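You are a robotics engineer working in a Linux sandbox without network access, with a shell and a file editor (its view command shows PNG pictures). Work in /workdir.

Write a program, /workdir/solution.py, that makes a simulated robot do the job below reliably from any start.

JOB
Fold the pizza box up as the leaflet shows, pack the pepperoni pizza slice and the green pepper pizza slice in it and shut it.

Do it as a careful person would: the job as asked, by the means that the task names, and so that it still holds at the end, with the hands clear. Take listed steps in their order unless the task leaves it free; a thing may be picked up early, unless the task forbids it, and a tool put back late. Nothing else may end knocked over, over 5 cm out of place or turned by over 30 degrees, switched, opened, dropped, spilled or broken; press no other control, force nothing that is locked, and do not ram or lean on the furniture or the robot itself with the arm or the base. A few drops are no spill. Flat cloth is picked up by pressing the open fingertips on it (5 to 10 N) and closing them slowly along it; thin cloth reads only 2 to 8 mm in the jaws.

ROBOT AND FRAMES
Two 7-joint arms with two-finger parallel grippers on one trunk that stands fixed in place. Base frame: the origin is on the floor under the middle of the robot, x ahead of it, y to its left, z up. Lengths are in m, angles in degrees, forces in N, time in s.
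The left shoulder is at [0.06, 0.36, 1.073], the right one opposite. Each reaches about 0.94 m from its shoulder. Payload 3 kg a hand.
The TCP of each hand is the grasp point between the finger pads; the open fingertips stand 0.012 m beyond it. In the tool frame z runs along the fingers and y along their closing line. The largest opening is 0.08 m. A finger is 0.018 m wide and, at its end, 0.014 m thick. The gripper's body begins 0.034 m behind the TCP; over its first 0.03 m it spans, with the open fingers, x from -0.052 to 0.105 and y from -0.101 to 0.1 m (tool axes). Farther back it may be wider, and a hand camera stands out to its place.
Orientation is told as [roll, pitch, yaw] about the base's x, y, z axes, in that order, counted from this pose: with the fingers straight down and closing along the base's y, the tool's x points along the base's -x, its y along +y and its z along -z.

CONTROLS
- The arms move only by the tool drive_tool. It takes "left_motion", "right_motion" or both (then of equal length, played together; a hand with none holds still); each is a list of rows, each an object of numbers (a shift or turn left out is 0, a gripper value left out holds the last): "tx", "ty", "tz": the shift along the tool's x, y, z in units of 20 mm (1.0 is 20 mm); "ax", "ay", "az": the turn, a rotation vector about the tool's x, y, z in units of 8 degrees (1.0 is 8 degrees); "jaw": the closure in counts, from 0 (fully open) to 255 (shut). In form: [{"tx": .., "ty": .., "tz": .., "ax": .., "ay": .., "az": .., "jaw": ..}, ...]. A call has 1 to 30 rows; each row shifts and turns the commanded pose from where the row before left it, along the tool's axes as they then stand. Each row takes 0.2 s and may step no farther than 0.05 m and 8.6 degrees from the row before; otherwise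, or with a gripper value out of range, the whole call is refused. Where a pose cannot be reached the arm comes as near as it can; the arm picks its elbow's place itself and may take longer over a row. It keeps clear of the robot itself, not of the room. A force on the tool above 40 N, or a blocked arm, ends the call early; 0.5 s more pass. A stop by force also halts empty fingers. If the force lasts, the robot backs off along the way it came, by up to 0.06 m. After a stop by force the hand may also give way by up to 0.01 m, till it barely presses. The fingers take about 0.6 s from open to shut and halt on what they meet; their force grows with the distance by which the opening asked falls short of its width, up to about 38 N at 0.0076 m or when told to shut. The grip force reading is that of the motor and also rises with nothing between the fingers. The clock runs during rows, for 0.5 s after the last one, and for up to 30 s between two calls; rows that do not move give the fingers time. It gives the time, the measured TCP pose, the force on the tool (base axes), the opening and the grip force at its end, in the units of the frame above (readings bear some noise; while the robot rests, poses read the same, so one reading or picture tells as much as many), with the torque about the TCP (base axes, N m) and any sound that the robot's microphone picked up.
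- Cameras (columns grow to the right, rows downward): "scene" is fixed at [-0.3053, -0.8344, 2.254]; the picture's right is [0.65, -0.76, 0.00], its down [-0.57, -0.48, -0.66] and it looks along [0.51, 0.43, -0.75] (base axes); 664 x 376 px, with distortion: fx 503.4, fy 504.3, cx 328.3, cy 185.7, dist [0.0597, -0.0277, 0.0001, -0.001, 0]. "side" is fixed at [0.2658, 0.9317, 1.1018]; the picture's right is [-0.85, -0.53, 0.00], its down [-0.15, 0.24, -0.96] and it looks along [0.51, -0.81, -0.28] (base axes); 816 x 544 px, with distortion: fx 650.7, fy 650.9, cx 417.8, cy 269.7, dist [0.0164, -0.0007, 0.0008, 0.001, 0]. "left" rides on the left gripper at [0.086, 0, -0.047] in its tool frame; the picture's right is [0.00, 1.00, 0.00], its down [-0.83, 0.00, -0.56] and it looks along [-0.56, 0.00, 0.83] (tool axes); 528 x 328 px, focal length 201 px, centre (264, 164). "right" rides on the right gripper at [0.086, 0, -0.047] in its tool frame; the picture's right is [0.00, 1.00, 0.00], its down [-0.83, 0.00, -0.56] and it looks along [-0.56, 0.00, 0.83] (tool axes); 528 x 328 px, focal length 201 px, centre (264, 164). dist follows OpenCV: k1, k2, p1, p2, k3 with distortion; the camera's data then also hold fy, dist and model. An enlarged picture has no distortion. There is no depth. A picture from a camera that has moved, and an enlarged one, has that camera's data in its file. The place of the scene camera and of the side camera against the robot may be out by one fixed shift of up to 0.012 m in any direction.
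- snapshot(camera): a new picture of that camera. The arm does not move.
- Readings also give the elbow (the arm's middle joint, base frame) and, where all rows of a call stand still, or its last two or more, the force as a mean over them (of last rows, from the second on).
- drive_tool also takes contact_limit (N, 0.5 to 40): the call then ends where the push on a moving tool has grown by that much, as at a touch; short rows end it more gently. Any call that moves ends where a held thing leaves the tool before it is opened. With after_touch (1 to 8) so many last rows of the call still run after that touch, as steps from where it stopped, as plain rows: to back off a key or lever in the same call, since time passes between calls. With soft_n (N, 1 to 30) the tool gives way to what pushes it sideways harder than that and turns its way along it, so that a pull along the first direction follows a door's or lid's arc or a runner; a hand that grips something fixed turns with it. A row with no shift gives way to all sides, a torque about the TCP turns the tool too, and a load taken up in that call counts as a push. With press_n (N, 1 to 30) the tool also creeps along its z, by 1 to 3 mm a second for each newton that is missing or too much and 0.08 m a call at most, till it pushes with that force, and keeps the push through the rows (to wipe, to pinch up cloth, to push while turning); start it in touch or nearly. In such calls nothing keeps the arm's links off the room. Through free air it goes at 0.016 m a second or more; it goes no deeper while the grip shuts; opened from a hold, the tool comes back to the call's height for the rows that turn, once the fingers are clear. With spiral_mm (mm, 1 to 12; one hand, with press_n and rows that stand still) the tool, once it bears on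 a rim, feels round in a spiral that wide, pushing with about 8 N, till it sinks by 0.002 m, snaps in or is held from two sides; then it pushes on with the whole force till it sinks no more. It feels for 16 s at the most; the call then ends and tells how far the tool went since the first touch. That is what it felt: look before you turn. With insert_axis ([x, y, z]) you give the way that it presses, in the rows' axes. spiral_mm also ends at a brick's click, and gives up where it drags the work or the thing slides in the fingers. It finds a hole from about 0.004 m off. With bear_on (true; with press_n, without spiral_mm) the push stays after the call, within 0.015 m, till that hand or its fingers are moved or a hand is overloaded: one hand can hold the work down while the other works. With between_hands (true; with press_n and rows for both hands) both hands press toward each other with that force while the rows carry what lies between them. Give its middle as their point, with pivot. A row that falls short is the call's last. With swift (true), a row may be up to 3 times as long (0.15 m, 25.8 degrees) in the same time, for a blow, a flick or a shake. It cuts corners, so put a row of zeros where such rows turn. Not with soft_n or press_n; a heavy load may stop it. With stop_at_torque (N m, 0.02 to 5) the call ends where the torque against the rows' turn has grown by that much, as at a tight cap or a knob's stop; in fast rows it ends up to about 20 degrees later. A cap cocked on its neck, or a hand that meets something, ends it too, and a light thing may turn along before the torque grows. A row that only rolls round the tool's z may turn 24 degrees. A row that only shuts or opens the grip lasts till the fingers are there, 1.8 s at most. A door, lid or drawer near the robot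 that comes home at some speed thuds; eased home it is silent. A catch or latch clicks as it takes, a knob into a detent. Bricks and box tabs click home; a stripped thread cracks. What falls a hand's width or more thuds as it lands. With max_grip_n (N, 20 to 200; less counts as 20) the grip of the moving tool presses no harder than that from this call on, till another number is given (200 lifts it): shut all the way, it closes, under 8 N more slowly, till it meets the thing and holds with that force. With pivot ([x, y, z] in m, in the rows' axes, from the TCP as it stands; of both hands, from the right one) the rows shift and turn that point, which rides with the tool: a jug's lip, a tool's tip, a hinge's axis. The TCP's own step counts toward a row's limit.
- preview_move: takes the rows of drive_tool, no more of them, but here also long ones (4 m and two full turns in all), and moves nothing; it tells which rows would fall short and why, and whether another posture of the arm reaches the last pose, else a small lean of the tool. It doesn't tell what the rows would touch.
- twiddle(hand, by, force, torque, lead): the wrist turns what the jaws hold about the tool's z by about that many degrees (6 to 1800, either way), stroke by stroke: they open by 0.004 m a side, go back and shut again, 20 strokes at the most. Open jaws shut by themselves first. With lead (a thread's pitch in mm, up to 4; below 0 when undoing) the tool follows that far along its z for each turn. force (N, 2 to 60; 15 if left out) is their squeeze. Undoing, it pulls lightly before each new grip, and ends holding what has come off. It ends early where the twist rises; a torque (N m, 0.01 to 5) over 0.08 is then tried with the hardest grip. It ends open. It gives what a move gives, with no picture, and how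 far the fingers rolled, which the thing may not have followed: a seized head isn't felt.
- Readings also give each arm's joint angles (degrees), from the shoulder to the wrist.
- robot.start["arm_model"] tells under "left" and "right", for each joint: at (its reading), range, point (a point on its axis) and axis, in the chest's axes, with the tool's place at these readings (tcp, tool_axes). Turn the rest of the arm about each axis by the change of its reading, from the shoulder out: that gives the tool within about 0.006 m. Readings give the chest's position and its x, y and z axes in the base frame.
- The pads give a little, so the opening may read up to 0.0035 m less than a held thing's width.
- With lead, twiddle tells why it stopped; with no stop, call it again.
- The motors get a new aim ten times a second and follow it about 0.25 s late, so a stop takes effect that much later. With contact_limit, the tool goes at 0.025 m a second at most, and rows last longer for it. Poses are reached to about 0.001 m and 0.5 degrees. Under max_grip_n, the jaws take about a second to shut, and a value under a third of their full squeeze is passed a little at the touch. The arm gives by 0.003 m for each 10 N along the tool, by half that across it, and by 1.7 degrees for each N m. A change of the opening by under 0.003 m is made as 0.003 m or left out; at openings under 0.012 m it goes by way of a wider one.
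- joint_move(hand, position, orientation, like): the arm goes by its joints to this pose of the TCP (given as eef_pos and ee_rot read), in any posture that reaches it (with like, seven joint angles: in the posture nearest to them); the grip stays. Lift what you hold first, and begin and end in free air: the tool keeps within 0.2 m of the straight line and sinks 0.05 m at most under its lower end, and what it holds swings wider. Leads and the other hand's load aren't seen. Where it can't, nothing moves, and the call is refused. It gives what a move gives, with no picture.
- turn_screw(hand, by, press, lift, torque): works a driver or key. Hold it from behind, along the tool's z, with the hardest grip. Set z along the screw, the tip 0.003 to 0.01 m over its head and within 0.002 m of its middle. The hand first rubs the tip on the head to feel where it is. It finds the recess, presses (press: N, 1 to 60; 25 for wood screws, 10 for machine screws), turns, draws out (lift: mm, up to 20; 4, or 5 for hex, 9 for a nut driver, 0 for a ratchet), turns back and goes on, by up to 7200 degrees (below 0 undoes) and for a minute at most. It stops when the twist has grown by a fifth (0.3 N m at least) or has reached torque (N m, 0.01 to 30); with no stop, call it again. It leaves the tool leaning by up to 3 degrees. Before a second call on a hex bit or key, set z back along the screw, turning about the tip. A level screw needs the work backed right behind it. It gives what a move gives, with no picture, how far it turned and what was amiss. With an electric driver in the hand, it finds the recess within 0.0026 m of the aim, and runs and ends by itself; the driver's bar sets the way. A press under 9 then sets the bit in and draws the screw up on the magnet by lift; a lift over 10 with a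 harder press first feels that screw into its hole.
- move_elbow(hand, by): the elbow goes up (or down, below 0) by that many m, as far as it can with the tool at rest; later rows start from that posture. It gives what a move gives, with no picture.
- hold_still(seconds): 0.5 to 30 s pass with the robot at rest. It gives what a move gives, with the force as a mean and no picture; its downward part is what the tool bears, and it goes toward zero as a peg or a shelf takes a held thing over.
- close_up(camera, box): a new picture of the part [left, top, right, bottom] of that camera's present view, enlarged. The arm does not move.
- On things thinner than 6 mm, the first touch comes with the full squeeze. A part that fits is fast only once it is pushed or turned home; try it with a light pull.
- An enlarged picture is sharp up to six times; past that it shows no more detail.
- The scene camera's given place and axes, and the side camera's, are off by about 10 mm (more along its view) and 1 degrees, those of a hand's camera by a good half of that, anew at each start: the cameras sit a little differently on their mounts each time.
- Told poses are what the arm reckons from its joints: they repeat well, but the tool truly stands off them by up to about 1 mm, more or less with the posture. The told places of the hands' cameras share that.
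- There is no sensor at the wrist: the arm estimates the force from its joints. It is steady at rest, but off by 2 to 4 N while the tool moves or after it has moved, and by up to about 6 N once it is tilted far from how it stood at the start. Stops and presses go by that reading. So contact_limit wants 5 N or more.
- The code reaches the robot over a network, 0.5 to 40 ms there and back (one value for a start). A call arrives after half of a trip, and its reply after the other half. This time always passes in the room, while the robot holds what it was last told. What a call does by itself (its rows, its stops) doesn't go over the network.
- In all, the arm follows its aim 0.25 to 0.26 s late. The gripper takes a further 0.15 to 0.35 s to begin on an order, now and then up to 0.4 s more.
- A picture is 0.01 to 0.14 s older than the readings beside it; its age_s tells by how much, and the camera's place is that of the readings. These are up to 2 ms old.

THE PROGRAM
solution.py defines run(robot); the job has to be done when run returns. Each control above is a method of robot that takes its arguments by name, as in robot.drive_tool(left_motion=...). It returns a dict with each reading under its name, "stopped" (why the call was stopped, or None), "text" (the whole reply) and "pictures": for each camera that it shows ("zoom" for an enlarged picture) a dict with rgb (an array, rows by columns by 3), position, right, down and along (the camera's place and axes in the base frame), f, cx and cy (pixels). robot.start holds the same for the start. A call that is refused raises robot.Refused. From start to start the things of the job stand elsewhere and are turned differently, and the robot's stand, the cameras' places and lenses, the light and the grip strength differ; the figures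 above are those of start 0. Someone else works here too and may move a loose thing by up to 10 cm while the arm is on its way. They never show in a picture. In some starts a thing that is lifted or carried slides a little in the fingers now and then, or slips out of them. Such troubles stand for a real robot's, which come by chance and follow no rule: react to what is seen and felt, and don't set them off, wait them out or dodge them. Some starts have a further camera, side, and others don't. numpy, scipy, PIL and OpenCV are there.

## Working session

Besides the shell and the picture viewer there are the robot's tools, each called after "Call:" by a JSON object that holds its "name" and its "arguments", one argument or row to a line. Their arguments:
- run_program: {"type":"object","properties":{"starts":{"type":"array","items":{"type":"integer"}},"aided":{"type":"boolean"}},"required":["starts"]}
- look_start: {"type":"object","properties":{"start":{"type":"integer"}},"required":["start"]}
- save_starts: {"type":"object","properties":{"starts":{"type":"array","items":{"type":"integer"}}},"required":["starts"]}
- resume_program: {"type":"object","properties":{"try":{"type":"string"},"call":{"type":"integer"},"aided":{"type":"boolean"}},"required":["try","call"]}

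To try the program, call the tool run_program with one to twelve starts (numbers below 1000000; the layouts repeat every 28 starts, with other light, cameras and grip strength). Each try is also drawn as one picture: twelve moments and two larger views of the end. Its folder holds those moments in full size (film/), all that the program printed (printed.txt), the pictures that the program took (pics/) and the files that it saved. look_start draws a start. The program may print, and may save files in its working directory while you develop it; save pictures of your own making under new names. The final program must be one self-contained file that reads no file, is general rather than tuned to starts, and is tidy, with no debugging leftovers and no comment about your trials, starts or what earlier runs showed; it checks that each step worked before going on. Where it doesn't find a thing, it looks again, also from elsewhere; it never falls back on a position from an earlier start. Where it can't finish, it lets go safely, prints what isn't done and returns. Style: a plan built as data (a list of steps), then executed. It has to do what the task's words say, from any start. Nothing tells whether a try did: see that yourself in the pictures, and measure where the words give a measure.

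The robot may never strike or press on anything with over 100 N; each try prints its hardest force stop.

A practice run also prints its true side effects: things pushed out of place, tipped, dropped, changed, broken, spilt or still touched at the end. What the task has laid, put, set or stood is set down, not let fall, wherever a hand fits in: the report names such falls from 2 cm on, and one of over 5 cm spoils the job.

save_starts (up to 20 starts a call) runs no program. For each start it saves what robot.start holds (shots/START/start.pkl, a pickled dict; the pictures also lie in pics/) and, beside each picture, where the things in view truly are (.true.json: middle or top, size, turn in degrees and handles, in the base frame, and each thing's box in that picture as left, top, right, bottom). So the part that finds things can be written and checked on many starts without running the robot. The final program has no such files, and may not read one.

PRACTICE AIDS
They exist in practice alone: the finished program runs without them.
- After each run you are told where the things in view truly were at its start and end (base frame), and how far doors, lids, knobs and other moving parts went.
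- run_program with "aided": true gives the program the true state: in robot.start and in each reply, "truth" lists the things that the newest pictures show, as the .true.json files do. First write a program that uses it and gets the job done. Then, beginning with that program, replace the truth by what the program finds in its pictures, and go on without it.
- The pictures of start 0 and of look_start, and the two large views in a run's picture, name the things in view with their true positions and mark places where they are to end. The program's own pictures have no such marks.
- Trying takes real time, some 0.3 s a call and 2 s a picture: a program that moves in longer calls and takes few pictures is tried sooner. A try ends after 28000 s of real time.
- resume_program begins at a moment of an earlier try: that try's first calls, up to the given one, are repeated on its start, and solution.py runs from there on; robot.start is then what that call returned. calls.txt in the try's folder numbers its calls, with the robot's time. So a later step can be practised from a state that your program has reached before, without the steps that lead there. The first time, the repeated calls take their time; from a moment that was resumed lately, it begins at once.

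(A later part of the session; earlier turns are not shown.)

Call:
{"name": "run_program", "arguments": {
  "starts": [67,56,65,72,80,68,82,61,70,63,77,75],
  "aided": true
}}

```text
start 67: the program ran to its end; ended at 1117 s after 560 calls; force stops 0; side effects: none; picture: runs/097_start67/film.png
truly, at the start (base frame, m): pizza box middle [0.692, 0.393, 0.741], turned 8.0 degrees; pepperoni pizza slice middle [0.841, -0.092, 0.761], turned 151.0 degrees; pizza box inside top [0.692, 0.395, 0.743], turned 8.0 degrees; green pepper pizza slice middle [0.756, -0.227, 0.761], turned 146.0 degrees; pizza box left front ear middle [0.595, 0.256, 0.741], turned to -0.0 degrees (shut 90.0, open 0.0); pizza box left side middle [0.578, 0.377, 0.741], turned to 0.0 degrees (shut 90.0, open 0.0); pizza box left back ear middle [0.561, 0.496, 0.741], turned to 0.0 degrees (shut 90.0, open 0.0); pizza box front wall middle [0.709, 0.273, 0.741], turned to -0.0 degrees (shut 90.0, open 0.0); pizza box wall top middle [0.713, 0.246, 0.741], turned to -0.0 degrees (shut 90.0, open 0.0); pizza box inner wall middle [0.717, 0.22, 0.741], turned to 0.0 degrees (shut 90.0, open 0.0); pizza box back wall middle [0.675, 0.513, 0.741], turned to -0.0 degrees (shut 90.0, open 0.0); pizza box left lid wing middle [0.554, 0.615, 0.741], turned to 0.0 degrees (shut 90.0, open 0.0); pizza box right front ear middle [0.824, 0.288, 0.741], turned to -0.0 degrees (shut 90.0, open 0.0); pizza box right side middle [0.807, 0.409, 0.741], turned to 0.0 degrees (shut 90.0, open 0.0)
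truly, at the end (base frame, m): pizza box middle [0.658, 0.058, 0.741], turned 86.0 degrees; pepperoni pizza slice middle [0.69, 0.051, 0.752], turned 176.0 degrees; pizza box inside top [0.656, 0.058, 0.743], turned 86.0 degrees; green pepper pizza slice middle [0.614, 0.057, 0.752], turned 176.0 degrees
truly, parts that move: pizza box left front ear turns from 90 (shut) to 0 (open) degrees: -0 at the start, -13.5 to 145.8 on the way, 89.6 at the end; pizza box left side turns from 90 (shut) to 0 (open) degrees: 0 at the start, 0 to 141 on the way, 89.3 at the end; pizza box left back ear turns from 90 (shut) to 0 (open) degrees: 0 at the start, -13.5 to 141.7 on the way, 89.4 at the end; pizza box front wall turns from 90 (shut) to 0 (open) degrees: -0 at the start, -0 to 90.7 on the way, 89.5 at the end; pizza box wall top turns from 90 (shut) to 0 (open) degrees: -0 at the start, -0 to 95.9 on the way, 80.5 at the end; pizza box inner wall turns from 90 (shut) to 0 (open) degrees: 0 at the start, 0 to 114.3 on the way, 98.5 at the end; pizza box back wall turns from 90 (shut) to 0 (open) degrees: -0 at the start, -0.5 to 90.5 on the way, 87.6 at the end; pizza box left lid wing turns from 90 (shut) to 0 (open) degrees: 0 at the start, -0.1 to 98.5 on the way, 87.6 at the end

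start 56: the program ran to its end; ended at 1094 s after 521 calls; force stops 0; side effects: none; picture: runs/097_start56/film.png
truly, at the start (base frame, m): pizza box middle [0.713, 0.284, 0.741], turned -180.0 degrees; pepperoni pizza slice middle [0.77, -0.177, 0.761], turned 80.0 degrees; pizza box inside top [0.713, 0.282, 0.743], turned -180.0 degrees; green pepper pizza slice middle [0.614, -0.141, 0.761], turned 75.0 degrees; pizza box right side middle [0.598, 0.284, 0.741], turned to 0.0 degrees (shut 90.0, open 0.0); pizza box right back ear middle [0.598, 0.164, 0.741], turned to 0.0 degrees (shut 90.0, open 0.0); pizza box right front ear middle [0.597, 0.406, 0.741], turned to -0.0 degrees (shut 90.0, open 0.0); pizza box back wall middle [0.713, 0.163, 0.741], turned to -0.0 degrees (shut 90.0, open 0.0); serving board middle [0.692, -0.159, 0.746], turned 77.0 degrees; pizza box right lid wing middle [0.608, 0.044, 0.741], turned to 0.0 degrees (shut 90.0, open 0.0); pizza box front wall middle [0.713, 0.405, 0.741], turned to -0.0 degrees (shut 90.0, open 0.0); pizza box lid flap middle [0.714, -0.063, 0.741], turned to 0.0 degrees (shut 90.0, open 0.0); pizza box wall top middle [0.713, 0.432, 0.741], turned to -0.0 degrees (shut 90.0, open 0.0); pizza box lid middle [0.714, 0.048, 0.741], turned to 0.0 degrees (shut 90.0, open 0.0); pizza box inner wall middle [0.713, 0.459, 0.741], turned to 0.0 degrees (shut 90.0, open 0.0); pizza box left side middle [0.829, 0.284, 0.741], turned to 0.0 degrees (shut 90.0, open 0.0)
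truly, at the end (base frame, m): pizza box middle [0.634, 0.088, 0.741], turned 86.0 degrees; pepperoni pizza slice middle [0.665, 0.084, 0.752], turned 176.0 degrees; pizza box inside top [0.633, 0.088, 0.743], turned 86.0 degrees; green pepper pizza slice middle [0.59, 0.091, 0.752], turned 175.0 degrees
truly, parts that move: pizza box right side turns from 90 (shut) to 0 (open) degrees: 0 at the start, 0 to 139.3 on the way, 89.6 at the end; pizza box right back ear turns from 90 (shut) to 0 (open) degrees: 0 at the start, -9.9 to 144.4 on the way, 89.5 at the end; pizza box right front ear turns from 90 (shut) to 0 (open) degrees: -0 at the start, -9.9 to 145.5 on the way, 89.6 at the end; pizza box back wall turns from 90 (shut) to 0 (open) degrees: -0 at the start, -0.3 to 90.5 on the way, 88.7 at the end; pizza box right lid wing turns from 90 (shut) to 0 (open) degrees: 0 at the start, 0 to 99.4 on the way, 87.7 at the end; pizza box front wall turns from 90 (shut) to 0 (open) degrees: -0 at the start, -0.1 to 90.8 on the way, 89.5 at the end; pizza box lid flap turns from 90 (shut) to 0 (open) degrees: 0 at the start, -0.2 to 112.4 on the way, 90.4 at the end; pizza box wall top turns from 90 (shut) to 0 (open) degrees: -0 at the start, -0 to 97.2 on the way, 80.8 at the end

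start 65: the program ran to its end; ended at 1076 s after 525 calls; force stops 0; side effects: none; picture: runs/097_start65/film.png
truly, at the start (base frame, m): pizza box middle [0.651, 0.179, 0.741], turned -22.0 degrees; pepperoni pizza slice middle [0.733, -0.26, 0.761], turned 46.0 degrees; pizza box inside top [0.652, 0.181, 0.743], turned -22.0 degrees; green pepper pizza slice middle [0.624, -0.143, 0.761], turned 41.0 degrees; pizza box left side middle [0.544, 0.223, 0.741], turned to 0.0 degrees (shut 90.0, open 0.0); pizza box left front ear middle [0.498, 0.11, 0.741], turned to -0.0 degrees (shut 90.0, open 0.0); pizza box left back ear middle [0.589, 0.334, 0.741], turned to 0.0 degrees (shut 90.0, open 0.0); pizza box front wall middle [0.606, 0.068, 0.741], turned to -0.0 degrees (shut 90.0, open 0.0); pizza box back wall middle [0.697, 0.291, 0.741], turned to -0.0 degrees (shut 90.0, open 0.0); pizza box wall top middle [0.595, 0.042, 0.741], turned to -0.0 degrees (shut 90.0, open 0.0); pizza box inner wall middle [0.585, 0.017, 0.741], turned to 0.0 degrees (shut 90.0, open 0.0); serving board middle [0.678, -0.201, 0.746], turned 43.0 degrees; pizza box right side middle [0.758, 0.136, 0.741], turned to 0.0 degrees (shut 90.0, open 0.0); pizza box left lid wing middle [0.643, 0.441, 0.741], turned to 0.0 degrees (shut 90.0, open 0.0); pizza box right front ear middle [0.712, 0.023, 0.741], turned to -0.0 degrees (shut 90.0, open 0.0); pizza box right back ear middle [0.803, 0.247, 0.741], turned to 0.0 degrees (shut 90.0, open 0.0)
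truly, at the end (base frame, m): pizza box middle [0.59, 0.129, 0.741], turned 79.0 degrees; pepperoni pizza slice middle [0.622, 0.119, 0.752], turned 168.0 degrees; pizza box inside top [0.589, 0.13, 0.743], turned 79.0 degrees; green pepper pizza slice middle [0.544, 0.136, 0.752], turned 169.0 degrees
truly, parts that move: pizza box left side turns from 90 (shut) to 0 (open) degrees: 0 at the start, 0 to 140.1 on the way, 89.4 at the end; pizza box left front ear turns from 90 (shut) to 0 (open) degrees: -0 at the start, -11.6 to 145.5 on the way, 89.6 at the end; pizza box left back ear turns from 90 (shut) to 0 (open) degrees: 0 at the start, -11.6 to 144.8 on the way, 89.4 at the end; pizza box front wall turns from 90 (shut) to 0 (open) degrees: -0 at the start, -0 to 90.7 on the way, 89.5 at the end; pizza box back wall turns from 90 (shut) to 0 (open) degrees: -0 at the start, -0.3 to 90.5 on the way, 87.9 at the end; pizza box wall top turns from 90 (shut) to 0 (open) degrees: -0 at the start, -0 to 87.8 on the way, 80.2 at the end; pizza box inner wall turns from 90 (shut) to 0 (open) degrees: 0 at the start, 0 to 118.4 on the way, 98.8 at the end; pizza box right side turns from 90 (shut) to 0 (open) degrees: 0 at the start, 0 to 140.6 on the way, 89.4 at the end

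start 72: the program ran to its end; ended at 1100 s after 522 calls; force stops 0; side effects: none; picture: runs/097_start72/film.png
truly, at the start (base frame, m): pizza box middle [0.571, 0.301, 0.741], turned -8.0 degrees; pepperoni pizza slice middle [0.789, -0.085, 0.761], turned 75.0 degrees; pizza box inside top [0.571, 0.303, 0.743], turned -8.0 degrees; green pepper pizza slice middle [0.637, -0.034, 0.761], turned 70.0 degrees; pizza box left side middle [0.456, 0.317, 0.741], turned to 0.0 degrees (shut 90.0, open 0.0); pizza box left front ear middle [0.439, 0.196, 0.741], turned to -0.0 degrees (shut 90.0, open 0.0); pizza box left back ear middle [0.473, 0.436, 0.741], turned to 0.0 degrees (shut 90.0, open 0.0); pizza box front wall middle [0.554, 0.182, 0.741], turned to -0.0 degrees (shut 90.0, open 0.0); pizza box back wall middle [0.587, 0.421, 0.741], turned to -0.0 degrees (shut 90.0, open 0.0); pizza box wall top middle [0.55, 0.155, 0.741], turned to -0.0 degrees (shut 90.0, open 0.0); pizza box inner wall middle [0.546, 0.128, 0.741], turned to 0.0 degrees (shut 90.0, open 0.0); pizza box right side middle [0.685, 0.285, 0.741], turned to 0.0 degrees (shut 90.0, open 0.0); pizza box right front ear middle [0.668, 0.164, 0.741], turned to -0.0 degrees (shut 90.0, open 0.0); pizza box left lid wing middle [0.499, 0.553, 0.741], turned to 0.0 degrees (shut 90.0, open 0.0); pizza box right back ear middle [0.701, 0.404, 0.741], turned to 0.0 degrees (shut 90.0, open 0.0); pizza box lid middle [0.603, 0.535, 0.741], turned to 0.0 degrees (shut 90.0, open 0.0)
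truly, at the end (base frame, m): pizza box middle [0.554, 0.199, 0.741], turned 88.0 degrees; pepperoni pizza slice middle [0.587, 0.196, 0.752], turned 178.0 degrees; pizza box inside top [0.553, 0.199, 0.743], turned 88.0 degrees; green pepper pizza slice middle [0.509, 0.195, 0.752], turned 178.0 degrees; pizza box right back ear middle [0.463, 0.266, 0.766], turned to 89.4 degrees (shut 90.0, open 0.0); pizza box right lid wing middle [0.554, 0.287, 0.775], turned to 87.6 degrees (shut 90.0, open 0.0); pizza box right side middle [0.557, 0.29, 0.766], turned to 89.3 degrees (shut 90.0, open 0.0)
truly, parts that move: pizza box left side turns from 90 (shut) to 0 (open) degrees: 0 at the start, 0 to 140.5 on the way, 89.5 at the end; pizza box left front ear turns from 90 (shut) to 0 (open) degrees: -0 at the start, -12.5 to 146.3 on the way, 89.6 at the end; pizza box left back ear turns from 90 (shut) to 0 (open) degrees: 0 at the start, -12.5 to 143.2 on the way, 89.5 at the end; pizza box front wall turns from 90 (shut) to 0 (open) degrees: -0 at the start, -0.1 to 90.8 on the way, 89.5 at the end; pizza box back wall turns from 90 (shut) to 0 (open) degrees: -0 at the start, -0.3 to 90.6 on the way, 88.1 at the end; pizza box wall top turns from 90 (shut) to 0 (open) degrees: -0 at the start, -0 to 96.4 on the way, 80.3 at the end; pizza box inner wall turns from 90 (shut) to 0 (open) degrees: 0 at the start, 0 to 110.1 on the way, 98.7 at the end; pizza box right side turns from 90 (shut) to 0 (open) degrees: 0 at the start, 0 to 137.5 on the way, 89.3 at the end

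start 80: the program ran to its end; ended at 1120 s after 554 calls; force stops 1, the hardest at 47 N; side effects: none; picture: runs/097_start80/film.png
truly, at the start (base frame, m): pizza box middle [0.616, 0.134, 0.741], turned -3.0 degrees; pepperoni pizza slice middle [0.591, -0.345, 0.761], turned 0.0 degrees; pizza box inside top [0.616, 0.136, 0.743], turned -3.0 degrees; green pepper pizza slice middle [0.598, -0.185, 0.761], turned -5.0 degrees; pizza box left back ear middle [0.507, 0.26, 0.741], turned to 0.0 degrees (shut 90.0, open 0.0); pizza box left side middle [0.501, 0.14, 0.741], turned to 0.0 degrees (shut 90.0, open 0.0); pizza box back wall middle [0.622, 0.254, 0.741], turned to -0.0 degrees (shut 90.0, open 0.0); serving board middle [0.595, -0.265, 0.746], turned -3.0 degrees; pizza box left lid wing middle [0.522, 0.378, 0.741], turned to 0.0 degrees (shut 90.0, open 0.0); pizza box lid middle [0.628, 0.37, 0.741], turned to 0.0 degrees (shut 90.0, open 0.0); pizza box left front ear middle [0.495, 0.017, 0.741], turned to -0.0 degrees (shut 90.0, open 0.0); pizza box right back ear middle [0.737, 0.248, 0.741], turned to 0.0 degrees (shut 90.0, open 0.0); pizza box front wall middle [0.61, 0.013, 0.741], turned to -0.0 degrees (shut 90.0, open 0.0); pizza box right side middle [0.732, 0.128, 0.741], turned to 0.0 degrees (shut 90.0, open 0.0); pizza box wall top middle [0.609, -0.014, 0.741], turned to -0.0 degrees (shut 90.0, open 0.0); pizza box inner wall middle [0.607, -0.041, 0.741], turned to 0.0 degrees (shut 90.0, open 0.0)
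truly, at the end (base frame, m): pizza box middle [0.582, 0.098, 0.741], turned 81.0 degrees; pepperoni pizza slice middle [0.516, 0.092, 0.752], turned -9.0 degrees; pizza box inside top [0.58, 0.098, 0.743], turned 81.0 degrees; green pepper pizza slice middle [0.611, 0.09, 0.752], turned -9.0 degrees; serving board middle [0.584, -0.465, 0.746], turned -4.0 degrees
truly, parts that move: pizza box left back ear turns from 90 (shut) to 0 (open) degrees: 0 at the start, -6.5 to 145.7 on the way, 89.5 at the end; pizza box left side turns from 90 (shut) to 0 (open) degrees: 0 at the start, 0 to 137.7 on the way, 89.1 at the end; pizza box back wall turns from 90 (shut) to 0 (open) degrees: -0 at the start, -0.2 to 90.6 on the way, 88.9 at the end; pizza box left lid wing turns from 90 (shut) to 0 (open) degrees: 0 at the start, -0.1 to 99.2 on the way, 87.6 at the end; pizza box lid turns from 90 (shut) to 0 (open) degrees: 0 at the start, -1.7 to 89.6 on the way, 89.6 at the end; pizza box left front ear turns from 90 (shut) to 0 (open) degrees: -0 at the start, -6.5 to 146 on the way, 89.6 at the end; pizza box right back ear turns from 90 (shut) to 0 (open) degrees: 0 at the start, -17.1 to 142.3 on the way, 89.5 at the end; pizza box front wall turns from 90 (shut) to 0 (open) degrees: -0 at the start, -0.1 to 90.7 on the way, 89.5 at the end

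start 68: the program ran to its end; ended at 1050 s after 507 calls; force stops 0; side effects: none; picture: runs/097_start68/film.png
truly, at the start (base frame, m): pizza box middle [0.723, 0.166, 0.741], turned -1.0 degrees; pepperoni pizza slice middle [0.71, -0.189, 0.761], turned 144.0 degrees; pizza box inside top [0.723, 0.168, 0.743], turned -1.0 degrees; green pepper pizza slice middle [0.609, -0.314, 0.761], turned 139.0 degrees; serving board middle [0.659, -0.251, 0.746], turned 141.0 degrees; pizza box left back ear middle [0.609, 0.288, 0.741], turned to 0.0 degrees (shut 90.0, open 0.0); pizza box left side middle [0.607, 0.168, 0.741], turned to 0.0 degrees (shut 90.0, open 0.0); pizza box back wall middle [0.725, 0.287, 0.741], turned to -0.0 degrees (shut 90.0, open 0.0); pizza box left lid wing middle [0.621, 0.408, 0.741], turned to 0.0 degrees (shut 90.0, open 0.0); pizza box left front ear middle [0.605, 0.046, 0.741], turned to -0.0 degrees (shut 90.0, open 0.0); pizza box lid middle [0.727, 0.403, 0.741], turned to 0.0 degrees (shut 90.0, open 0.0); pizza box front wall middle [0.721, 0.046, 0.741], turned to -0.0 degrees (shut 90.0, open 0.0); pizza box right back ear middle [0.84, 0.285, 0.741], turned to 0.0 degrees (shut 90.0, open 0.0); pizza box right side middle [0.838, 0.164, 0.741], turned to 0.0 degrees (shut 90.0, open 0.0); pizza box wall top middle [0.72, 0.018, 0.741], turned to -0.0 degrees (shut 90.0, open 0.0); pizza box inner wall middle [0.72, -0.009, 0.741], turned to 0.0 degrees (shut 90.0, open 0.0)
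truly, at the end (base frame, m): pizza box middle [0.634, 0.089, 0.741], turned 86.0 degrees; pepperoni pizza slice middle [0.665, 0.086, 0.752], turned 176.0 degrees; pizza box inside top [0.633, 0.089, 0.743], turned 86.0 degrees; green pepper pizza slice middle [0.588, 0.09, 0.752], turned 175.0 degrees
truly, parts that move: pizza box left back ear turns from 90 (shut) to 0 (open) degrees: 0 at the start, -11.1 to 141.8 on the way, 89.4 at the end; pizza box left side turns from 90 (shut) to 0 (open) degrees: 0 at the start, 0 to 139.9 on the way, 89.3 at the end; pizza box back wall turns from 90 (shut) to 0 (open) degrees: -0 at the start, -0.5 to 90.5 on the way, 87.7 at the end; pizza box left lid wing turns from 90 (shut) to 0 (open) degrees: 0 at the start, -0.1 to 98.8 on the way, 87.6 at the end; pizza box left front ear turns from 90 (shut) to 0 (open) degrees: -0 at the start, -11.2 to 147.2 on the way, 89.6 at the end; pizza box lid turns from 90 (shut) to 0 (open) degrees: 0 at the start, -2.3 to 89.8 on the way, 89.8 at the end; pizza box front wall turns from 90 (shut) to 0 (open) degrees: -0 at the start, -0.1 to 90.5 on the way, 89.5 at the end; pizza box right back ear turns from 90 (shut) to 0 (open) degrees: 0 at the start, -9.6 to 144.4 on the way, 89.4 at the end

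start 82: the program ran to its end; ended at 1030 s after 502 calls; force stops 0; side effects: none; picture: runs/097_start82/film.png
truly, at the start (base frame, m): pizza box middle [0.699, 0.178, 0.741], turned 38.0 degrees; pepperoni pizza slice middle [0.668, -0.2, 0.761], turned -60.0 degrees; pizza box inside top [0.698, 0.18, 0.743], turned 38.0 degrees; green pepper pizza slice middle [0.812, -0.129, 0.761], turned -65.0 degrees; pizza box back wall middle [0.625, 0.274, 0.741], turned to -0.0 degrees (shut 90.0, open 0.0); pizza box lid middle [0.554, 0.365, 0.741], turned to 0.0 degrees (shut 90.0, open 0.0); pizza box right back ear middle [0.717, 0.344, 0.741], turned to 0.0 degrees (shut 90.0, open 0.0); pizza box right lid wing middle [0.636, 0.432, 0.741], turned to 0.0 degrees (shut 90.0, open 0.0); pizza box left back ear middle [0.534, 0.203, 0.741], turned to 0.0 degrees (shut 90.0, open 0.0); pizza box left lid wing middle [0.469, 0.303, 0.741], turned to 0.0 degrees (shut 90.0, open 0.0); pizza box right side middle [0.79, 0.249, 0.741], turned to 0.0 degrees (shut 90.0, open 0.0); pizza box lid flap middle [0.486, 0.453, 0.741], turned to 0.0 degrees (shut 90.0, open 0.0); pizza box left side middle [0.607, 0.108, 0.741], turned to 0.0 degrees (shut 90.0, open 0.0); pizza box front wall middle [0.773, 0.083, 0.741], turned to -0.0 degrees (shut 90.0, open 0.0); pizza box right front ear middle [0.865, 0.152, 0.741], turned to -0.0 degrees (shut 90.0, open 0.0); pizza box wall top middle [0.79, 0.061, 0.741], turned to -0.0 degrees (shut 90.0, open 0.0)
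truly, at the end (base frame, m): pizza box middle [0.632, 0.086, 0.741], turned 86.0 degrees; pepperoni pizza slice middle [0.586, 0.085, 0.752], turned -4.0 degrees; pizza box inside top [0.63, 0.086, 0.743], turned 86.0 degrees; green pepper pizza slice middle [0.665, 0.08, 0.752], turned -4.0 degrees
truly, parts that move: pizza box back wall turns from 90 (shut) to 0 (open) degrees: -0 at the start, -0.3 to 90.5 on the way, 88.3 at the end; pizza box lid turns from 90 (shut) to 0 (open) degrees: 0 at the start, -1.4 to 89.4 on the way, 89.4 at the end; pizza box right back ear turns from 90 (shut) to 0 (open) degrees: 0 at the start, -11.8 to 143.4 on the way, 89.5 at the end; pizza box right lid wing turns from 90 (shut) to 0 (open) degrees: 0 at the start, 0 to 99.2 on the way, 87.7 at the end; pizza box left back ear turns from 90 (shut) to 0 (open) degrees: 0 at the start, -8.6 to 144.7 on the way, 89.5 at the end; pizza box left lid wing turns from 90 (shut) to 0 (open) degrees: 0 at the start, -0.1 to 99 on the way, 87.6 at the end; pizza box right side turns from 90 (shut) to 0 (open) degrees: 0 at the start, 0 to 140.2 on the way, 89.5 at the end; pizza box lid flap turns from 90 (shut) to 0 (open) degrees: 0 at the start, 0 to 112.5 on the way, 90 at the end

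start 61: the program ran to its end; ended at 1164 s after 570 calls; force stops 1, the hardest at 40 N; side effects: none; picture: runs/097_start61/film.png
truly, at the start (base frame, m): pizza box middle [0.66, 0.252, 0.741], turned -19.0 degrees; pepperoni pizza slice middle [0.703, -0.234, 0.761], turned -13.0 degrees; pizza box inside top [0.661, 0.254, 0.743], turned -19.0 degrees; green pepper pizza slice middle [0.747, -0.08, 0.761], turned -18.0 degrees; pizza box left side middle [0.551, 0.291, 0.741], turned to 0.0 degrees (shut 90.0, open 0.0); serving board middle [0.725, -0.157, 0.746], turned -16.0 degrees; pizza box left back ear middle [0.591, 0.404, 0.741], turned to 0.0 degrees (shut 90.0, open 0.0); pizza box left front ear middle [0.511, 0.175, 0.741], turned to -0.0 degrees (shut 90.0, open 0.0); pizza box inner wall middle [0.602, 0.087, 0.741], turned to 0.0 degrees (shut 90.0, open 0.0); pizza box back wall middle [0.7, 0.366, 0.741], turned to -0.0 degrees (shut 90.0, open 0.0); pizza box front wall middle [0.62, 0.138, 0.741], turned to -0.0 degrees (shut 90.0, open 0.0); pizza box left lid wing middle [0.64, 0.513, 0.741], turned to 0.0 degrees (shut 90.0, open 0.0); pizza box wall top middle [0.611, 0.113, 0.741], turned to -0.0 degrees (shut 90.0, open 0.0); pizza box right front ear middle [0.729, 0.099, 0.741], turned to -0.0 degrees (shut 90.0, open 0.0); pizza box lid middle [0.739, 0.475, 0.741], turned to 0.0 degrees (shut 90.0, open 0.0); pizza box right side middle [0.769, 0.214, 0.741], turned to 0.0 degrees (shut 90.0, open 0.0)
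truly, at the end (base frame, m): pizza box middle [0.611, 0.116, 0.741], turned 86.0 degrees; pepperoni pizza slice middle [0.565, 0.115, 0.752], turned -5.0 degrees; pizza box inside top [0.609, 0.117, 0.743], turned 86.0 degrees; green pepper pizza slice middle [0.644, 0.113, 0.752], turned -4.0 degrees
truly, parts that move: pizza box left side turns from 90 (shut) to 0 (open) degrees: 0 at the start, 0 to 141.3 on the way, 89.6 at the end; pizza box left back ear turns from 90 (shut) to 0 (open) degrees: 0 at the start, -14 to 143.9 on the way, 89.5 at the end; pizza box left front ear turns from 90 (shut) to 0 (open) degrees: -0 at the start, -14 to 146.2 on the way, 89.6 at the end; pizza box inner wall turns from 90 (shut) to 0 (open) degrees: 0 at the start, 0 to 112.4 on the way, 99 at the end; pizza box back wall turns from 90 (shut) to 0 (open) degrees: -0 at the start, -0.2 to 90.6 on the way, 88.9 at the end; pizza box front wall turns from 90 (shut) to 0 (open) degrees: -0 at the start, -0 to 90.7 on the way, 89.5 at the end; pizza box left lid wing turns from 90 (shut) to 0 (open) degrees: 0 at the start, 0 to 98.7 on the way, 87.7 at the end; pizza box wall top turns from 90 (shut) to 0 (open) degrees: -0 at the start, -0 to 93.9 on the way, 80 at the end

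start 70: the program ran to its end; ended at 1039 s after 512 calls; force stops 0; side effects: none; picture: runs/097_start70/film.png
truly, at the start (base frame, m): pizza box middle [0.616, 0.098, 0.741], turned 18.0 degrees; pepperoni pizza slice middle [0.901, -0.168, 0.761], turned 141.0 degrees; pizza box inside top [0.615, 0.1, 0.743], turned 18.0 degrees; green pepper pizza slice middle [0.793, -0.286, 0.761], turned 136.0 degrees; pizza box lid middle [0.545, 0.324, 0.741], turned to 0.0 degrees (shut 90.0, open 0.0); pizza box back wall middle [0.58, 0.214, 0.741], turned to -0.0 degrees (shut 90.0, open 0.0); pizza box right lid wing middle [0.645, 0.359, 0.741], turned to 0.0 degrees (shut 90.0, open 0.0); pizza box left lid wing middle [0.443, 0.295, 0.741], turned to 0.0 degrees (shut 90.0, open 0.0); pizza box right back ear middle [0.69, 0.248, 0.741], turned to 0.0 degrees (shut 90.0, open 0.0); pizza box left back ear middle [0.47, 0.178, 0.741], turned to 0.0 degrees (shut 90.0, open 0.0); pizza box lid flap middle [0.511, 0.43, 0.741], turned to 0.0 degrees (shut 90.0, open 0.0); pizza box right side middle [0.726, 0.133, 0.741], turned to 0.0 degrees (shut 90.0, open 0.0); pizza box left side middle [0.506, 0.064, 0.741], turned to 0.0 degrees (shut 90.0, open 0.0); pizza box left front ear middle [0.543, -0.053, 0.741], turned to -0.0 degrees (shut 90.0, open 0.0); pizza box inner wall middle [0.669, -0.069, 0.741], turned to 0.0 degrees (shut 90.0, open 0.0); pizza box wall top middle [0.661, -0.043, 0.741], turned to -0.0 degrees (shut 90.0, open 0.0)
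truly, at the end (base frame, m): pizza box middle [0.633, 0.087, 0.741], turned 86.0 degrees; pepperoni pizza slice middle [0.665, 0.081, 0.752], turned 176.0 degrees; pizza box inside top [0.632, 0.087, 0.743], turned 86.0 degrees; green pepper pizza slice middle [0.587, 0.084, 0.752], turned 175.0 degrees
truly, parts that move: pizza box lid turns from 90 (shut) to 0 (open) degrees: 0 at the start, -1.6 to 89.2 on the way, 89.2 at the end; pizza box back wall turns from 90 (shut) to 0 (open) degrees: -0 at the start, -0.2 to 90.5 on the way, 88.7 at the end; pizza box right lid wing turns from 90 (shut) to 0 (open) degrees: 0 at the start, 0 to 99.2 on the way, 87.6 at the end; pizza box left lid wing turns from 90 (shut) to 0 (open) degrees: 0 at the start, 0 to 99.3 on the way, 87.7 at the end; pizza box right back ear turns from 90 (shut) to 0 (open) degrees: 0 at the start, -9.5 to 143.8 on the way, 89.5 at the end; pizza box left back ear turns from 90 (shut) to 0 (open) degrees: 0 at the start, -11.7 to 142.6 on the way, 89.5 at the end; pizza box lid flap turns from 90 (shut) to 0 (open) degrees: 0 at the start, 0 to 112.6 on the way, 90.2 at the end; pizza box right side turns from 90 (shut) to 0 (open) degrees: 0 at the start, 0 to 139.1 on the way, 89.4 at the end

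start 63: the program ran to its end; ended at 1122 s after 556 calls; force stops 0; side effects: none; picture: runs/097_start63/film.png
truly, at the start (base frame, m): pizza box middle [0.629, 0.203, 0.741], turned 28.0 degrees; pepperoni pizza slice middle [0.847, -0.062, 0.761], turned 142.0 degrees; pizza box inside top [0.628, 0.204, 0.743], turned 28.0 degrees; green pepper pizza slice middle [0.743, -0.183, 0.761], turned 137.0 degrees; pizza box left back ear middle [0.471, 0.254, 0.741], turned to 0.0 degrees (shut 90.0, open 0.0); pizza box back wall middle [0.572, 0.309, 0.741], turned to -0.0 degrees (shut 90.0, open 0.0); pizza box left side middle [0.527, 0.148, 0.741], turned to 0.0 degrees (shut 90.0, open 0.0); pizza box left lid wing middle [0.423, 0.364, 0.741], turned to 0.0 degrees (shut 90.0, open 0.0); pizza box lid middle [0.517, 0.411, 0.741], turned to 0.0 degrees (shut 90.0, open 0.0); pizza box right back ear middle [0.674, 0.363, 0.741], turned to 0.0 degrees (shut 90.0, open 0.0); pizza box left front ear middle [0.586, 0.04, 0.741], turned to -0.0 degrees (shut 90.0, open 0.0); pizza box right side middle [0.731, 0.258, 0.741], turned to 0.0 degrees (shut 90.0, open 0.0); pizza box right lid wing middle [0.609, 0.464, 0.741], turned to 0.0 degrees (shut 90.0, open 0.0); pizza box front wall middle [0.686, 0.096, 0.741], turned to -0.0 degrees (shut 90.0, open 0.0); serving board middle [0.795, -0.123, 0.746], turned 139.0 degrees; pizza box lid flap middle [0.465, 0.509, 0.741], turned to 0.0 degrees (shut 90.0, open 0.0)
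truly, at the end (base frame, m): pizza box middle [0.63, 0.09, 0.741], turned 86.0 degrees; pepperoni pizza slice middle [0.663, 0.084, 0.752], turned 176.0 degrees; pizza box inside top [0.629, 0.09, 0.743], turned 86.0 degrees; green pepper pizza slice middle [0.584, 0.09, 0.752], turned 177.0 degrees
truly, parts that move: pizza box left back ear turns from 90 (shut) to 0 (open) degrees: 0 at the start, -5.2 to 144.6 on the way, 89.4 at the end; pizza box back wall turns from 90 (shut) to 0 (open) degrees: -0 at the start, -0.2 to 90.5 on the way, 88 at the end; pizza box left side turns from 90 (shut) to 0 (open) degrees: 0 at the start, 0 to 137 on the way, 89.2 at the end; pizza box left lid wing turns from 90 (shut) to 0 (open) degrees: 0 at the start, 0 to 98.8 on the way, 87.6 at the end; pizza box lid turns from 90 (shut) to 0 (open) degrees: 0 at the start, -2.4 to 89.8 on the way, 89.8 at the end; pizza box right back ear turns from 90 (shut) to 0 (open) degrees: 0 at the start, -9.7 to 143 on the way, 89.4 at the end; pizza box left front ear turns from 90 (shut) to 0 (open) degrees: -0 at the start, -5.2 to 144.8 on the way, 89.6 at the end; pizza box right side turns from 90 (shut) to 0 (open) degrees: 0 at the start, 0 to 139.2 on the way, 89.5 at the end

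start 77: the program ran to its end; ended at 1104 s after 545 calls; force stops 0; side effects: none; picture: runs/097_start77/film.png
truly, at the start (base frame, m): pizza box middle [0.644, 0.249, 0.741], turned 3.0 degrees; pepperoni pizza slice middle [0.862, -0.058, 0.761], turned 175.0 degrees; pizza box inside top [0.644, 0.25, 0.743], turned 3.0 degrees; green pepper pizza slice middle [0.839, -0.216, 0.761], turned 170.0 degrees; pizza box left back ear middle [0.522, 0.362, 0.741], turned to 0.0 degrees (shut 90.0, open 0.0); pizza box back wall middle [0.638, 0.369, 0.741], turned to -0.0 degrees (shut 90.0, open 0.0); pizza box left lid wing middle [0.525, 0.482, 0.741], turned to 0.0 degrees (shut 90.0, open 0.0); pizza box lid middle [0.631, 0.485, 0.741], turned to 0.0 degrees (shut 90.0, open 0.0); pizza box left side middle [0.529, 0.242, 0.741], turned to 0.0 degrees (shut 90.0, open 0.0); pizza box right back ear middle [0.753, 0.375, 0.741], turned to 0.0 degrees (shut 90.0, open 0.0); pizza box right lid wing middle [0.737, 0.494, 0.741], turned to 0.0 degrees (shut 90.0, open 0.0); pizza box lid flap middle [0.625, 0.595, 0.741], turned to 0.0 degrees (shut 90.0, open 0.0); serving board middle [0.851, -0.137, 0.746], turned 172.0 degrees; pizza box right side middle [0.76, 0.255, 0.741], turned to 0.0 degrees (shut 90.0, open 0.0); pizza box left front ear middle [0.536, 0.12, 0.741], turned to -0.0 degrees (shut 90.0, open 0.0); pizza box front wall middle [0.651, 0.128, 0.741], turned to -0.0 degrees (shut 90.0, open 0.0)
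truly, at the end (base frame, m): pizza box middle [0.631, 0.089, 0.741], turned 86.0 degrees; pepperoni pizza slice middle [0.665, 0.086, 0.752], turned 176.0 degrees; pizza box inside top [0.63, 0.089, 0.743], turned 86.0 degrees; green pepper pizza slice middle [0.584, 0.088, 0.752], turned 176.0 degrees
truly, parts that move: pizza box left back ear turns from 90 (shut) to 0 (open) degrees: 0 at the start, -12.2 to 145 on the way, 89.4 at the end; pizza box back wall turns from 90 (shut) to 0 (open) degrees: -0 at the start, -0.3 to 90.5 on the way, 87.6 at the end; pizza box left lid wing turns from 90 (shut) to 0 (open) degrees: 0 at the start, 0 to 99.2 on the way, 87.7 at the end; pizza box lid turns from 90 (shut) to 0 (open) degrees: 0 at the start, -1.7 to 90.1 on the way, 90.1 at the end; pizza box left side turns from 90 (shut) to 0 (open) degrees: 0 at the start, 0 to 140.4 on the way, 89.6 at the end; pizza box right back ear turns from 90 (shut) to 0 (open) degrees: 0 at the start, -16.9 to 140.9 on the way, 89.4 at the end; pizza box right lid wing turns from 90 (shut) to 0 (open) degrees: 0 at the start, 0 to 98.6 on the way, 87.7 at the end; pizza box lid flap turns from 90 (shut) to 0 (open) degrees: 0 at the start, -0.4 to 112.6 on the way, 89.1 at the end

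start 75: the program ran to its end; ended at 1154 s after 567 calls; force stops 1, the hardest at 40 N; side effects: none; picture: runs/097_start75/film.png
truly, at the start (base frame, m): pizza box middle [0.687, 0.23, 0.741], turned -5.0 degrees; pepperoni pizza slice middle [0.906, -0.234, 0.761], turned 62.0 degrees; pizza box inside top [0.687, 0.232, 0.743], turned -5.0 degrees; green pepper pizza slice middle [0.77, -0.151, 0.761], turned 57.0 degrees; pizza box left side middle [0.572, 0.241, 0.741], turned to 0.0 degrees (shut 90.0, open 0.0); pizza box left back ear middle [0.583, 0.36, 0.741], turned to 0.0 degrees (shut 90.0, open 0.0); pizza box left front ear middle [0.561, 0.119, 0.741], turned to -0.0 degrees (shut 90.0, open 0.0); pizza box back wall middle [0.698, 0.351, 0.741], turned to -0.0 degrees (shut 90.0, open 0.0); pizza box left lid wing middle [0.603, 0.478, 0.741], turned to 0.0 degrees (shut 90.0, open 0.0); pizza box front wall middle [0.677, 0.11, 0.741], turned to -0.0 degrees (shut 90.0, open 0.0); pizza box wall top middle [0.674, 0.083, 0.741], turned to -0.0 degrees (shut 90.0, open 0.0); pizza box inner wall middle [0.672, 0.056, 0.741], turned to 0.0 degrees (shut 90.0, open 0.0); pizza box lid middle [0.708, 0.466, 0.741], turned to 0.0 degrees (shut 90.0, open 0.0); serving board middle [0.838, -0.192, 0.746], turned 59.0 degrees; pizza box right side middle [0.802, 0.22, 0.741], turned to 0.0 degrees (shut 90.0, open 0.0); pizza box right back ear middle [0.813, 0.34, 0.741], turned to 0.0 degrees (shut 90.0, open 0.0)
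truly, at the end (base frame, m): pizza box middle [0.655, 0.068, 0.741], turned 83.0 degrees; pepperoni pizza slice middle [0.687, 0.062, 0.752], turned 174.0 degrees; pizza box inside top [0.654, 0.068, 0.743], turned 83.0 degrees; green pepper pizza slice middle [0.611, 0.07, 0.752], turned 174.0 degrees
truly, parts that move: pizza box left side turns from 90 (shut) to 0 (open) degrees: 0 at the start, 0 to 136.4 on the way, 89 at the end; pizza box left back ear turns from 90 (shut) to 0 (open) degrees: 0 at the start, -3.7 to 145.4 on the way, 89.4 at the end; pizza box left front ear turns from 90 (shut) to 0 (open) degrees: -0 at the start, -3.7 to 147.4 on the way, 89.6 at the end; pizza box back wall turns from 90 (shut) to 0 (open) degrees: -0 at the start, -0.3 to 90.5 on the way, 88.2 at the end; pizza box left lid wing turns from 90 (shut) to 0 (open) degrees: 0 at the start, 0 to 98.6 on the way, 87.5 at the end; pizza box front wall turns from 90 (shut) to 0 (open) degrees: -0 at the start, -0.1 to 90.7 on the way, 89.4 at the end; pizza box wall top turns from 90 (shut) to 0 (open) degrees: -0 at the start, -0 to 94.8 on the way, 83.8 at the end; pizza box inner wall turns from 90 (shut) to 0 (open) degrees: 0 at the start, 0 to 105 on the way, 95.3 at the end
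```

```bash
cd /workdir; dev/sum.sh 12; sed -n '/STATE.*pack one/,/STATE.*swing/p' runs/097_start80/log.txt | cut -c1-150
```

```text
== 097_start56 OK 1193 s; worst look 2.2
   [313 lid's flap] JOINT 315 right 7 [ 81.  76. -78.  64.  72.  86. 116.]
   [313 lid's flap] JOINT 337 left 7 [ -94.   26.   67.  118.   27.   84. -205.]
   [352 right wing] JOINT 354 right 7 [ 34.  45.  11.  71.  -8.  65. 115.]
== 097_start61 OK 1298 s; worst look 1.9
   [19 one side] LOOK 88 l [695. 244. -13.] moved 26.5 err [-1.   0.2 -0.1] [118   0] Lbear=-4 Lside=86 | Lside=84
   [88 other side] STOP 115 drive_tool stopped in row 3 (left hand): the force on the tool passed i [(array([-0.,  2.,  2.]), 75.5)]
   [88 other side] Could not fold up the other side: stopped in row 3 (left hand): the force on the tool passed its limit at 40 N (the readings are from after the stop);
   [359 lid's flap] JOINT 361 right 7 [ 74.  48. -45.  85.  36.  63. 116.]
   [359 lid's flap] JOINT 383 left 7 [ -95.   28.   67.  118.   26.   83. -205.]
   [398 right wing] JOINT 400 right 7 [ 34.  45.  11.  71.  -8.  65. 115.]
== 097_start63 OK 1244 s; worst look 1.9
   [20 one side] JOINT 21 left 7 [ 59.  21. -44. 131.  26.  36. 115.]
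   [20 one side] LOST 89 left [44 25] Lside=81
   [20 one side] Could not fold up one side: the box is not where it was.
   [20 one side] JOINT 92 left 7 [ 67.  19. -54. 128.  23.  43. 116.]
   [97 other side] LOOK 182 l [541. 173.  -3.] moved 26.9 err [-1.   0.4 -0. ] [72  1] Lside=82 Rbear=-2 Rfear=-2 Rside=83 | Lside=81 Rside=83
   [319 lid's flap] JOINT 344 left 7 [ -94.   25.   66.  118.   28.   84. -206.]
== 097_start65 OK 1165 s; worst look 2.0
   [19 one side] LOOK 88 l [685. 173. -18.] moved 27.0 err [-1.6  0.2 -0.3] [123   0] Lbear=-3 Lside=85 | Lside=83
   [312 lid's flap] JOINT 337 left 7 [ -93.   25.   66.  118.   28.   84. -205.]
   [470 wings inside] JOINT 479 right 1 [ 164.  -39. -126.  156.  154.   62. -185.]
   [492 flap inside] JOINT 498 right 7 [ 36.  45.  20. 104. -69.  41. 118.]
== 097_start67 OK 1209 s; worst look 1.9
   [327 lid's flap] JOINT 352 left 7 [ -78.   33.   53.  111.   27.   81. -206.]
== 097_start68 OK 1155 s; worst look 1.8
   [312 lid's flap] JOINT 320 left 7 [ -58.   49.   44.   78.   12.  103. -206.]
== 097_start70 OK 1169 s; worst look 2.3
   [19 one side] JOINT 20 left 7 [ 63.  24. -38. 126.  24.  37. 115.]
   [294 lid's flap] JOINT 302 left 7 [ -55.   44.   42.   86.   18.   96. -205.]
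   [479 flap inside] JOINT 485 right 7 [ 25.  43.  24. 109. -80.  36. 114.]
== 097_start72 OK 1190 s; worst look 2.7
   [88 other side] JOINT 168 left 6 [ 27.  41. -33. 136. -48. -28. -40.]
   [88 other side] LOOK 173 l [493. 292.  -4.] moved 27.2 err [-0.1 -1.3 -0.1] [70  1] Lbear=-3 Lside=85 Rbear=-2 Rfear=-2 Rside=82 | Lside=83 Rside=82
   [324 lid's flap] JOINT 332 left 7 [ -54.   52.   40.   72.   15.  105. -206.]
== 097_start75 OK 1267 s; worst look 2.8
   [19 one side] STOP 84 drive_tool stopped in row 1 (left hand): the force on the tool passed i [(array([-2.,  1.,  3.]), 18.0)]
   [19 one side] Could not fold up one side: stopped in row 1 (left hand): the force on the tool passed its limit at 40 N (the readings are from after the stop); the c
   [91 one side] LOOK 93 l [743. 227.  -4.] moved 39.8 err [0.4 0.9 0.2] [229   0] Lbear=-2 Lside=77 | Lside=75
   [353 lid's flap] JOINT 361 left 7 [ -51.   51.   38.   70.   16.  105. -205.]
   [376 right wing] JOINT 378 right 7 [ 65.  59. -56.  49.  45.  88. 114.]
== 097_start77 OK 1184 s; worst look 1.8
   [19 one side] JOINT 20 left 7 [-28.  21.  34. 128. -20.  36. 114.]
   [292 lid's flap] JOINT 294 right 7 [ 68.  37. -33.  95.  24.  55. 115.]
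   [292 lid's flap] JOINT 316 left 7 [ -94.   28.   67.  118.   27.   84. -205.]
   [331 right wing] JOINT 333 right 7 [ 34.  46.  11.  70.  -8.  65. 115.]
== 097_start80 OK 1193 s; worst look 3.0
   [19 one side] JOINT 20 left 7 [ -4.  19.  22. 128. -13.  35. 114.]
   [290 lid's flap] JOINT 315 left 7 [ -94.   26.   67.  118.   27.   83. -205.]
   [427 other slice] STOP 444 drive_tool stopped in row 17 (right hand): the force on the tool passed [(array([-2., -1.,  6.]), 51.6)]
   [427 other slice] Could not pack the other slice: stopped in row 17 (right hand): the force on the tool passed its limit at 47 N (the readings are from after the stop);
   [427 other slice] SOUND 451 heard: thud
   [453 other slice] LOOK 455 l [598.  12. 126.] moved 181.4 err [0.8 0.8 0.1] [122   0] bwall=33 flap=66 Lwing=58 Rwing=58 | bwall=33 Rwing=57
   [521 flap inside] JOINT 527 right 7 [ 41.  39.  12. 112. -68.  34. 118.]
== 097_start82 OK 1162 s; worst look 2.2
   [184 back ears] JOINT 185 right 7 [  24.   49.   36.   79.  -31.   62. -205.]
   [308 lid's flap] JOINT 316 left 7 [ -66.   46.   51.   88.   10.   99. -206.]
STATE 400 pack one slice
SLICE pepperoni [ 594. -346.  766.] 1.5000000000000002 0.83 err [ 3.  -1.   5.   1.5]
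SLICE pepperoni [ 591.5 -341.   766. ] 1.5000000000000002 0.81 err [0.5 4.  5.  1.5]
STOP 419 drive_tool stopped in row 22 (right hand): the held thing left the tool [(array([-2., -1., -0.]), 51.4)]
LOOK 426 r [582. 102.  81.] moved 3.6 err [ 0.5 -0.9  0.4] [126   0] bwall=33 flap=66 Lwing=58 Rwing=58 | bwall=33 Lwing=58
SLICE pepperoni [536.2 106.4 757. ] -8.999999999999996 0.84 err [0.9 1.5 5.  0. ]
PLACED [2.2 1.4 0. ]
STATE 427 pack the other slice
SLICE green pepper [ 600.5 -185.   766. ] -4.499999999999997 0.68 err [2.5 0.2 5.  0.5]
SLICE green pepper [ 598.5 -180.7  766. ] -4.499999999999997 0.63 err [0.1 4.3 5.  0.5]
STOP 444 drive_tool stopped in row 17 (right hand): the force on the tool passed [(array([-2., -1.,  6.]), 51.6)]
Could not pack the other slice: stopped in row 17 (right hand): the force on the tool passed its limit at 47 N (the readings are from after the stop);
SOUND 451 heard: thud
STATE 453 pack the other slice
LOOK 455 l [598.  12. 126.] moved 181.4 err [0.8 0.8 0.1] [122   0] bwall=33 flap=66 Lwing=58 Rwing=58 | bwall=33 Rwing=57
STATE 455 pack the other slice
SLIDE [597.9  11.7 126.5] -> [600.  240.  126.5] [600.  240.   80.5] [580.  100.   80.5] left -1 -90
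LOOK 458 l [597.  11. 126.] moved 1.4 err [0.6 2.  0. ] [92  0] bwall=33 flap=66 Lwing=58 Rwing=58 | bwall=33 Rwing=57
LOOK 470 l [579. 101.  81.] moved 1.4 err [-0.2  2.2 -0.1] [101   0] bwall=33 flap=66 Lwing=58 Rwing=58 | bwall=33 Lwing=57
SLICE green pepper [ 625.8 -230.1  754. ] -26.999999999999996 0.70 err [2.6 1.2 5.  0. ]
SLICE green pepper [ 625.4 -227.3  754. ] -26.999999999999996 0.64 err [0.9 3.5 5.  0. ]
STOP 488 drive_tool stopped in row 4 (right hand): the held thing left the tool; [(array([-1., -2.,  0.]), 51.3)]
STOP 491 drive_tool stopped in row 4 (right hand): the held thing left the tool; [(array([-1., -2., -0.]), 48.1)]
LOOK 499 r [581. 100.  81.] moved 3.0 err [-0.3 -0.3  0.2] [115   0] bwall=33 flap=66 Lwing=58 Rwing=58 | bwall=33 Lwing=57
SLICE green pepper [610.8  94.  757. ] -9.000000000000034 0.70 err [ 1.5  2.3  5.  -0. ]
PLACED [1.4 1.  0.4]
STATE 500 swing the lid over with its wings inside
```

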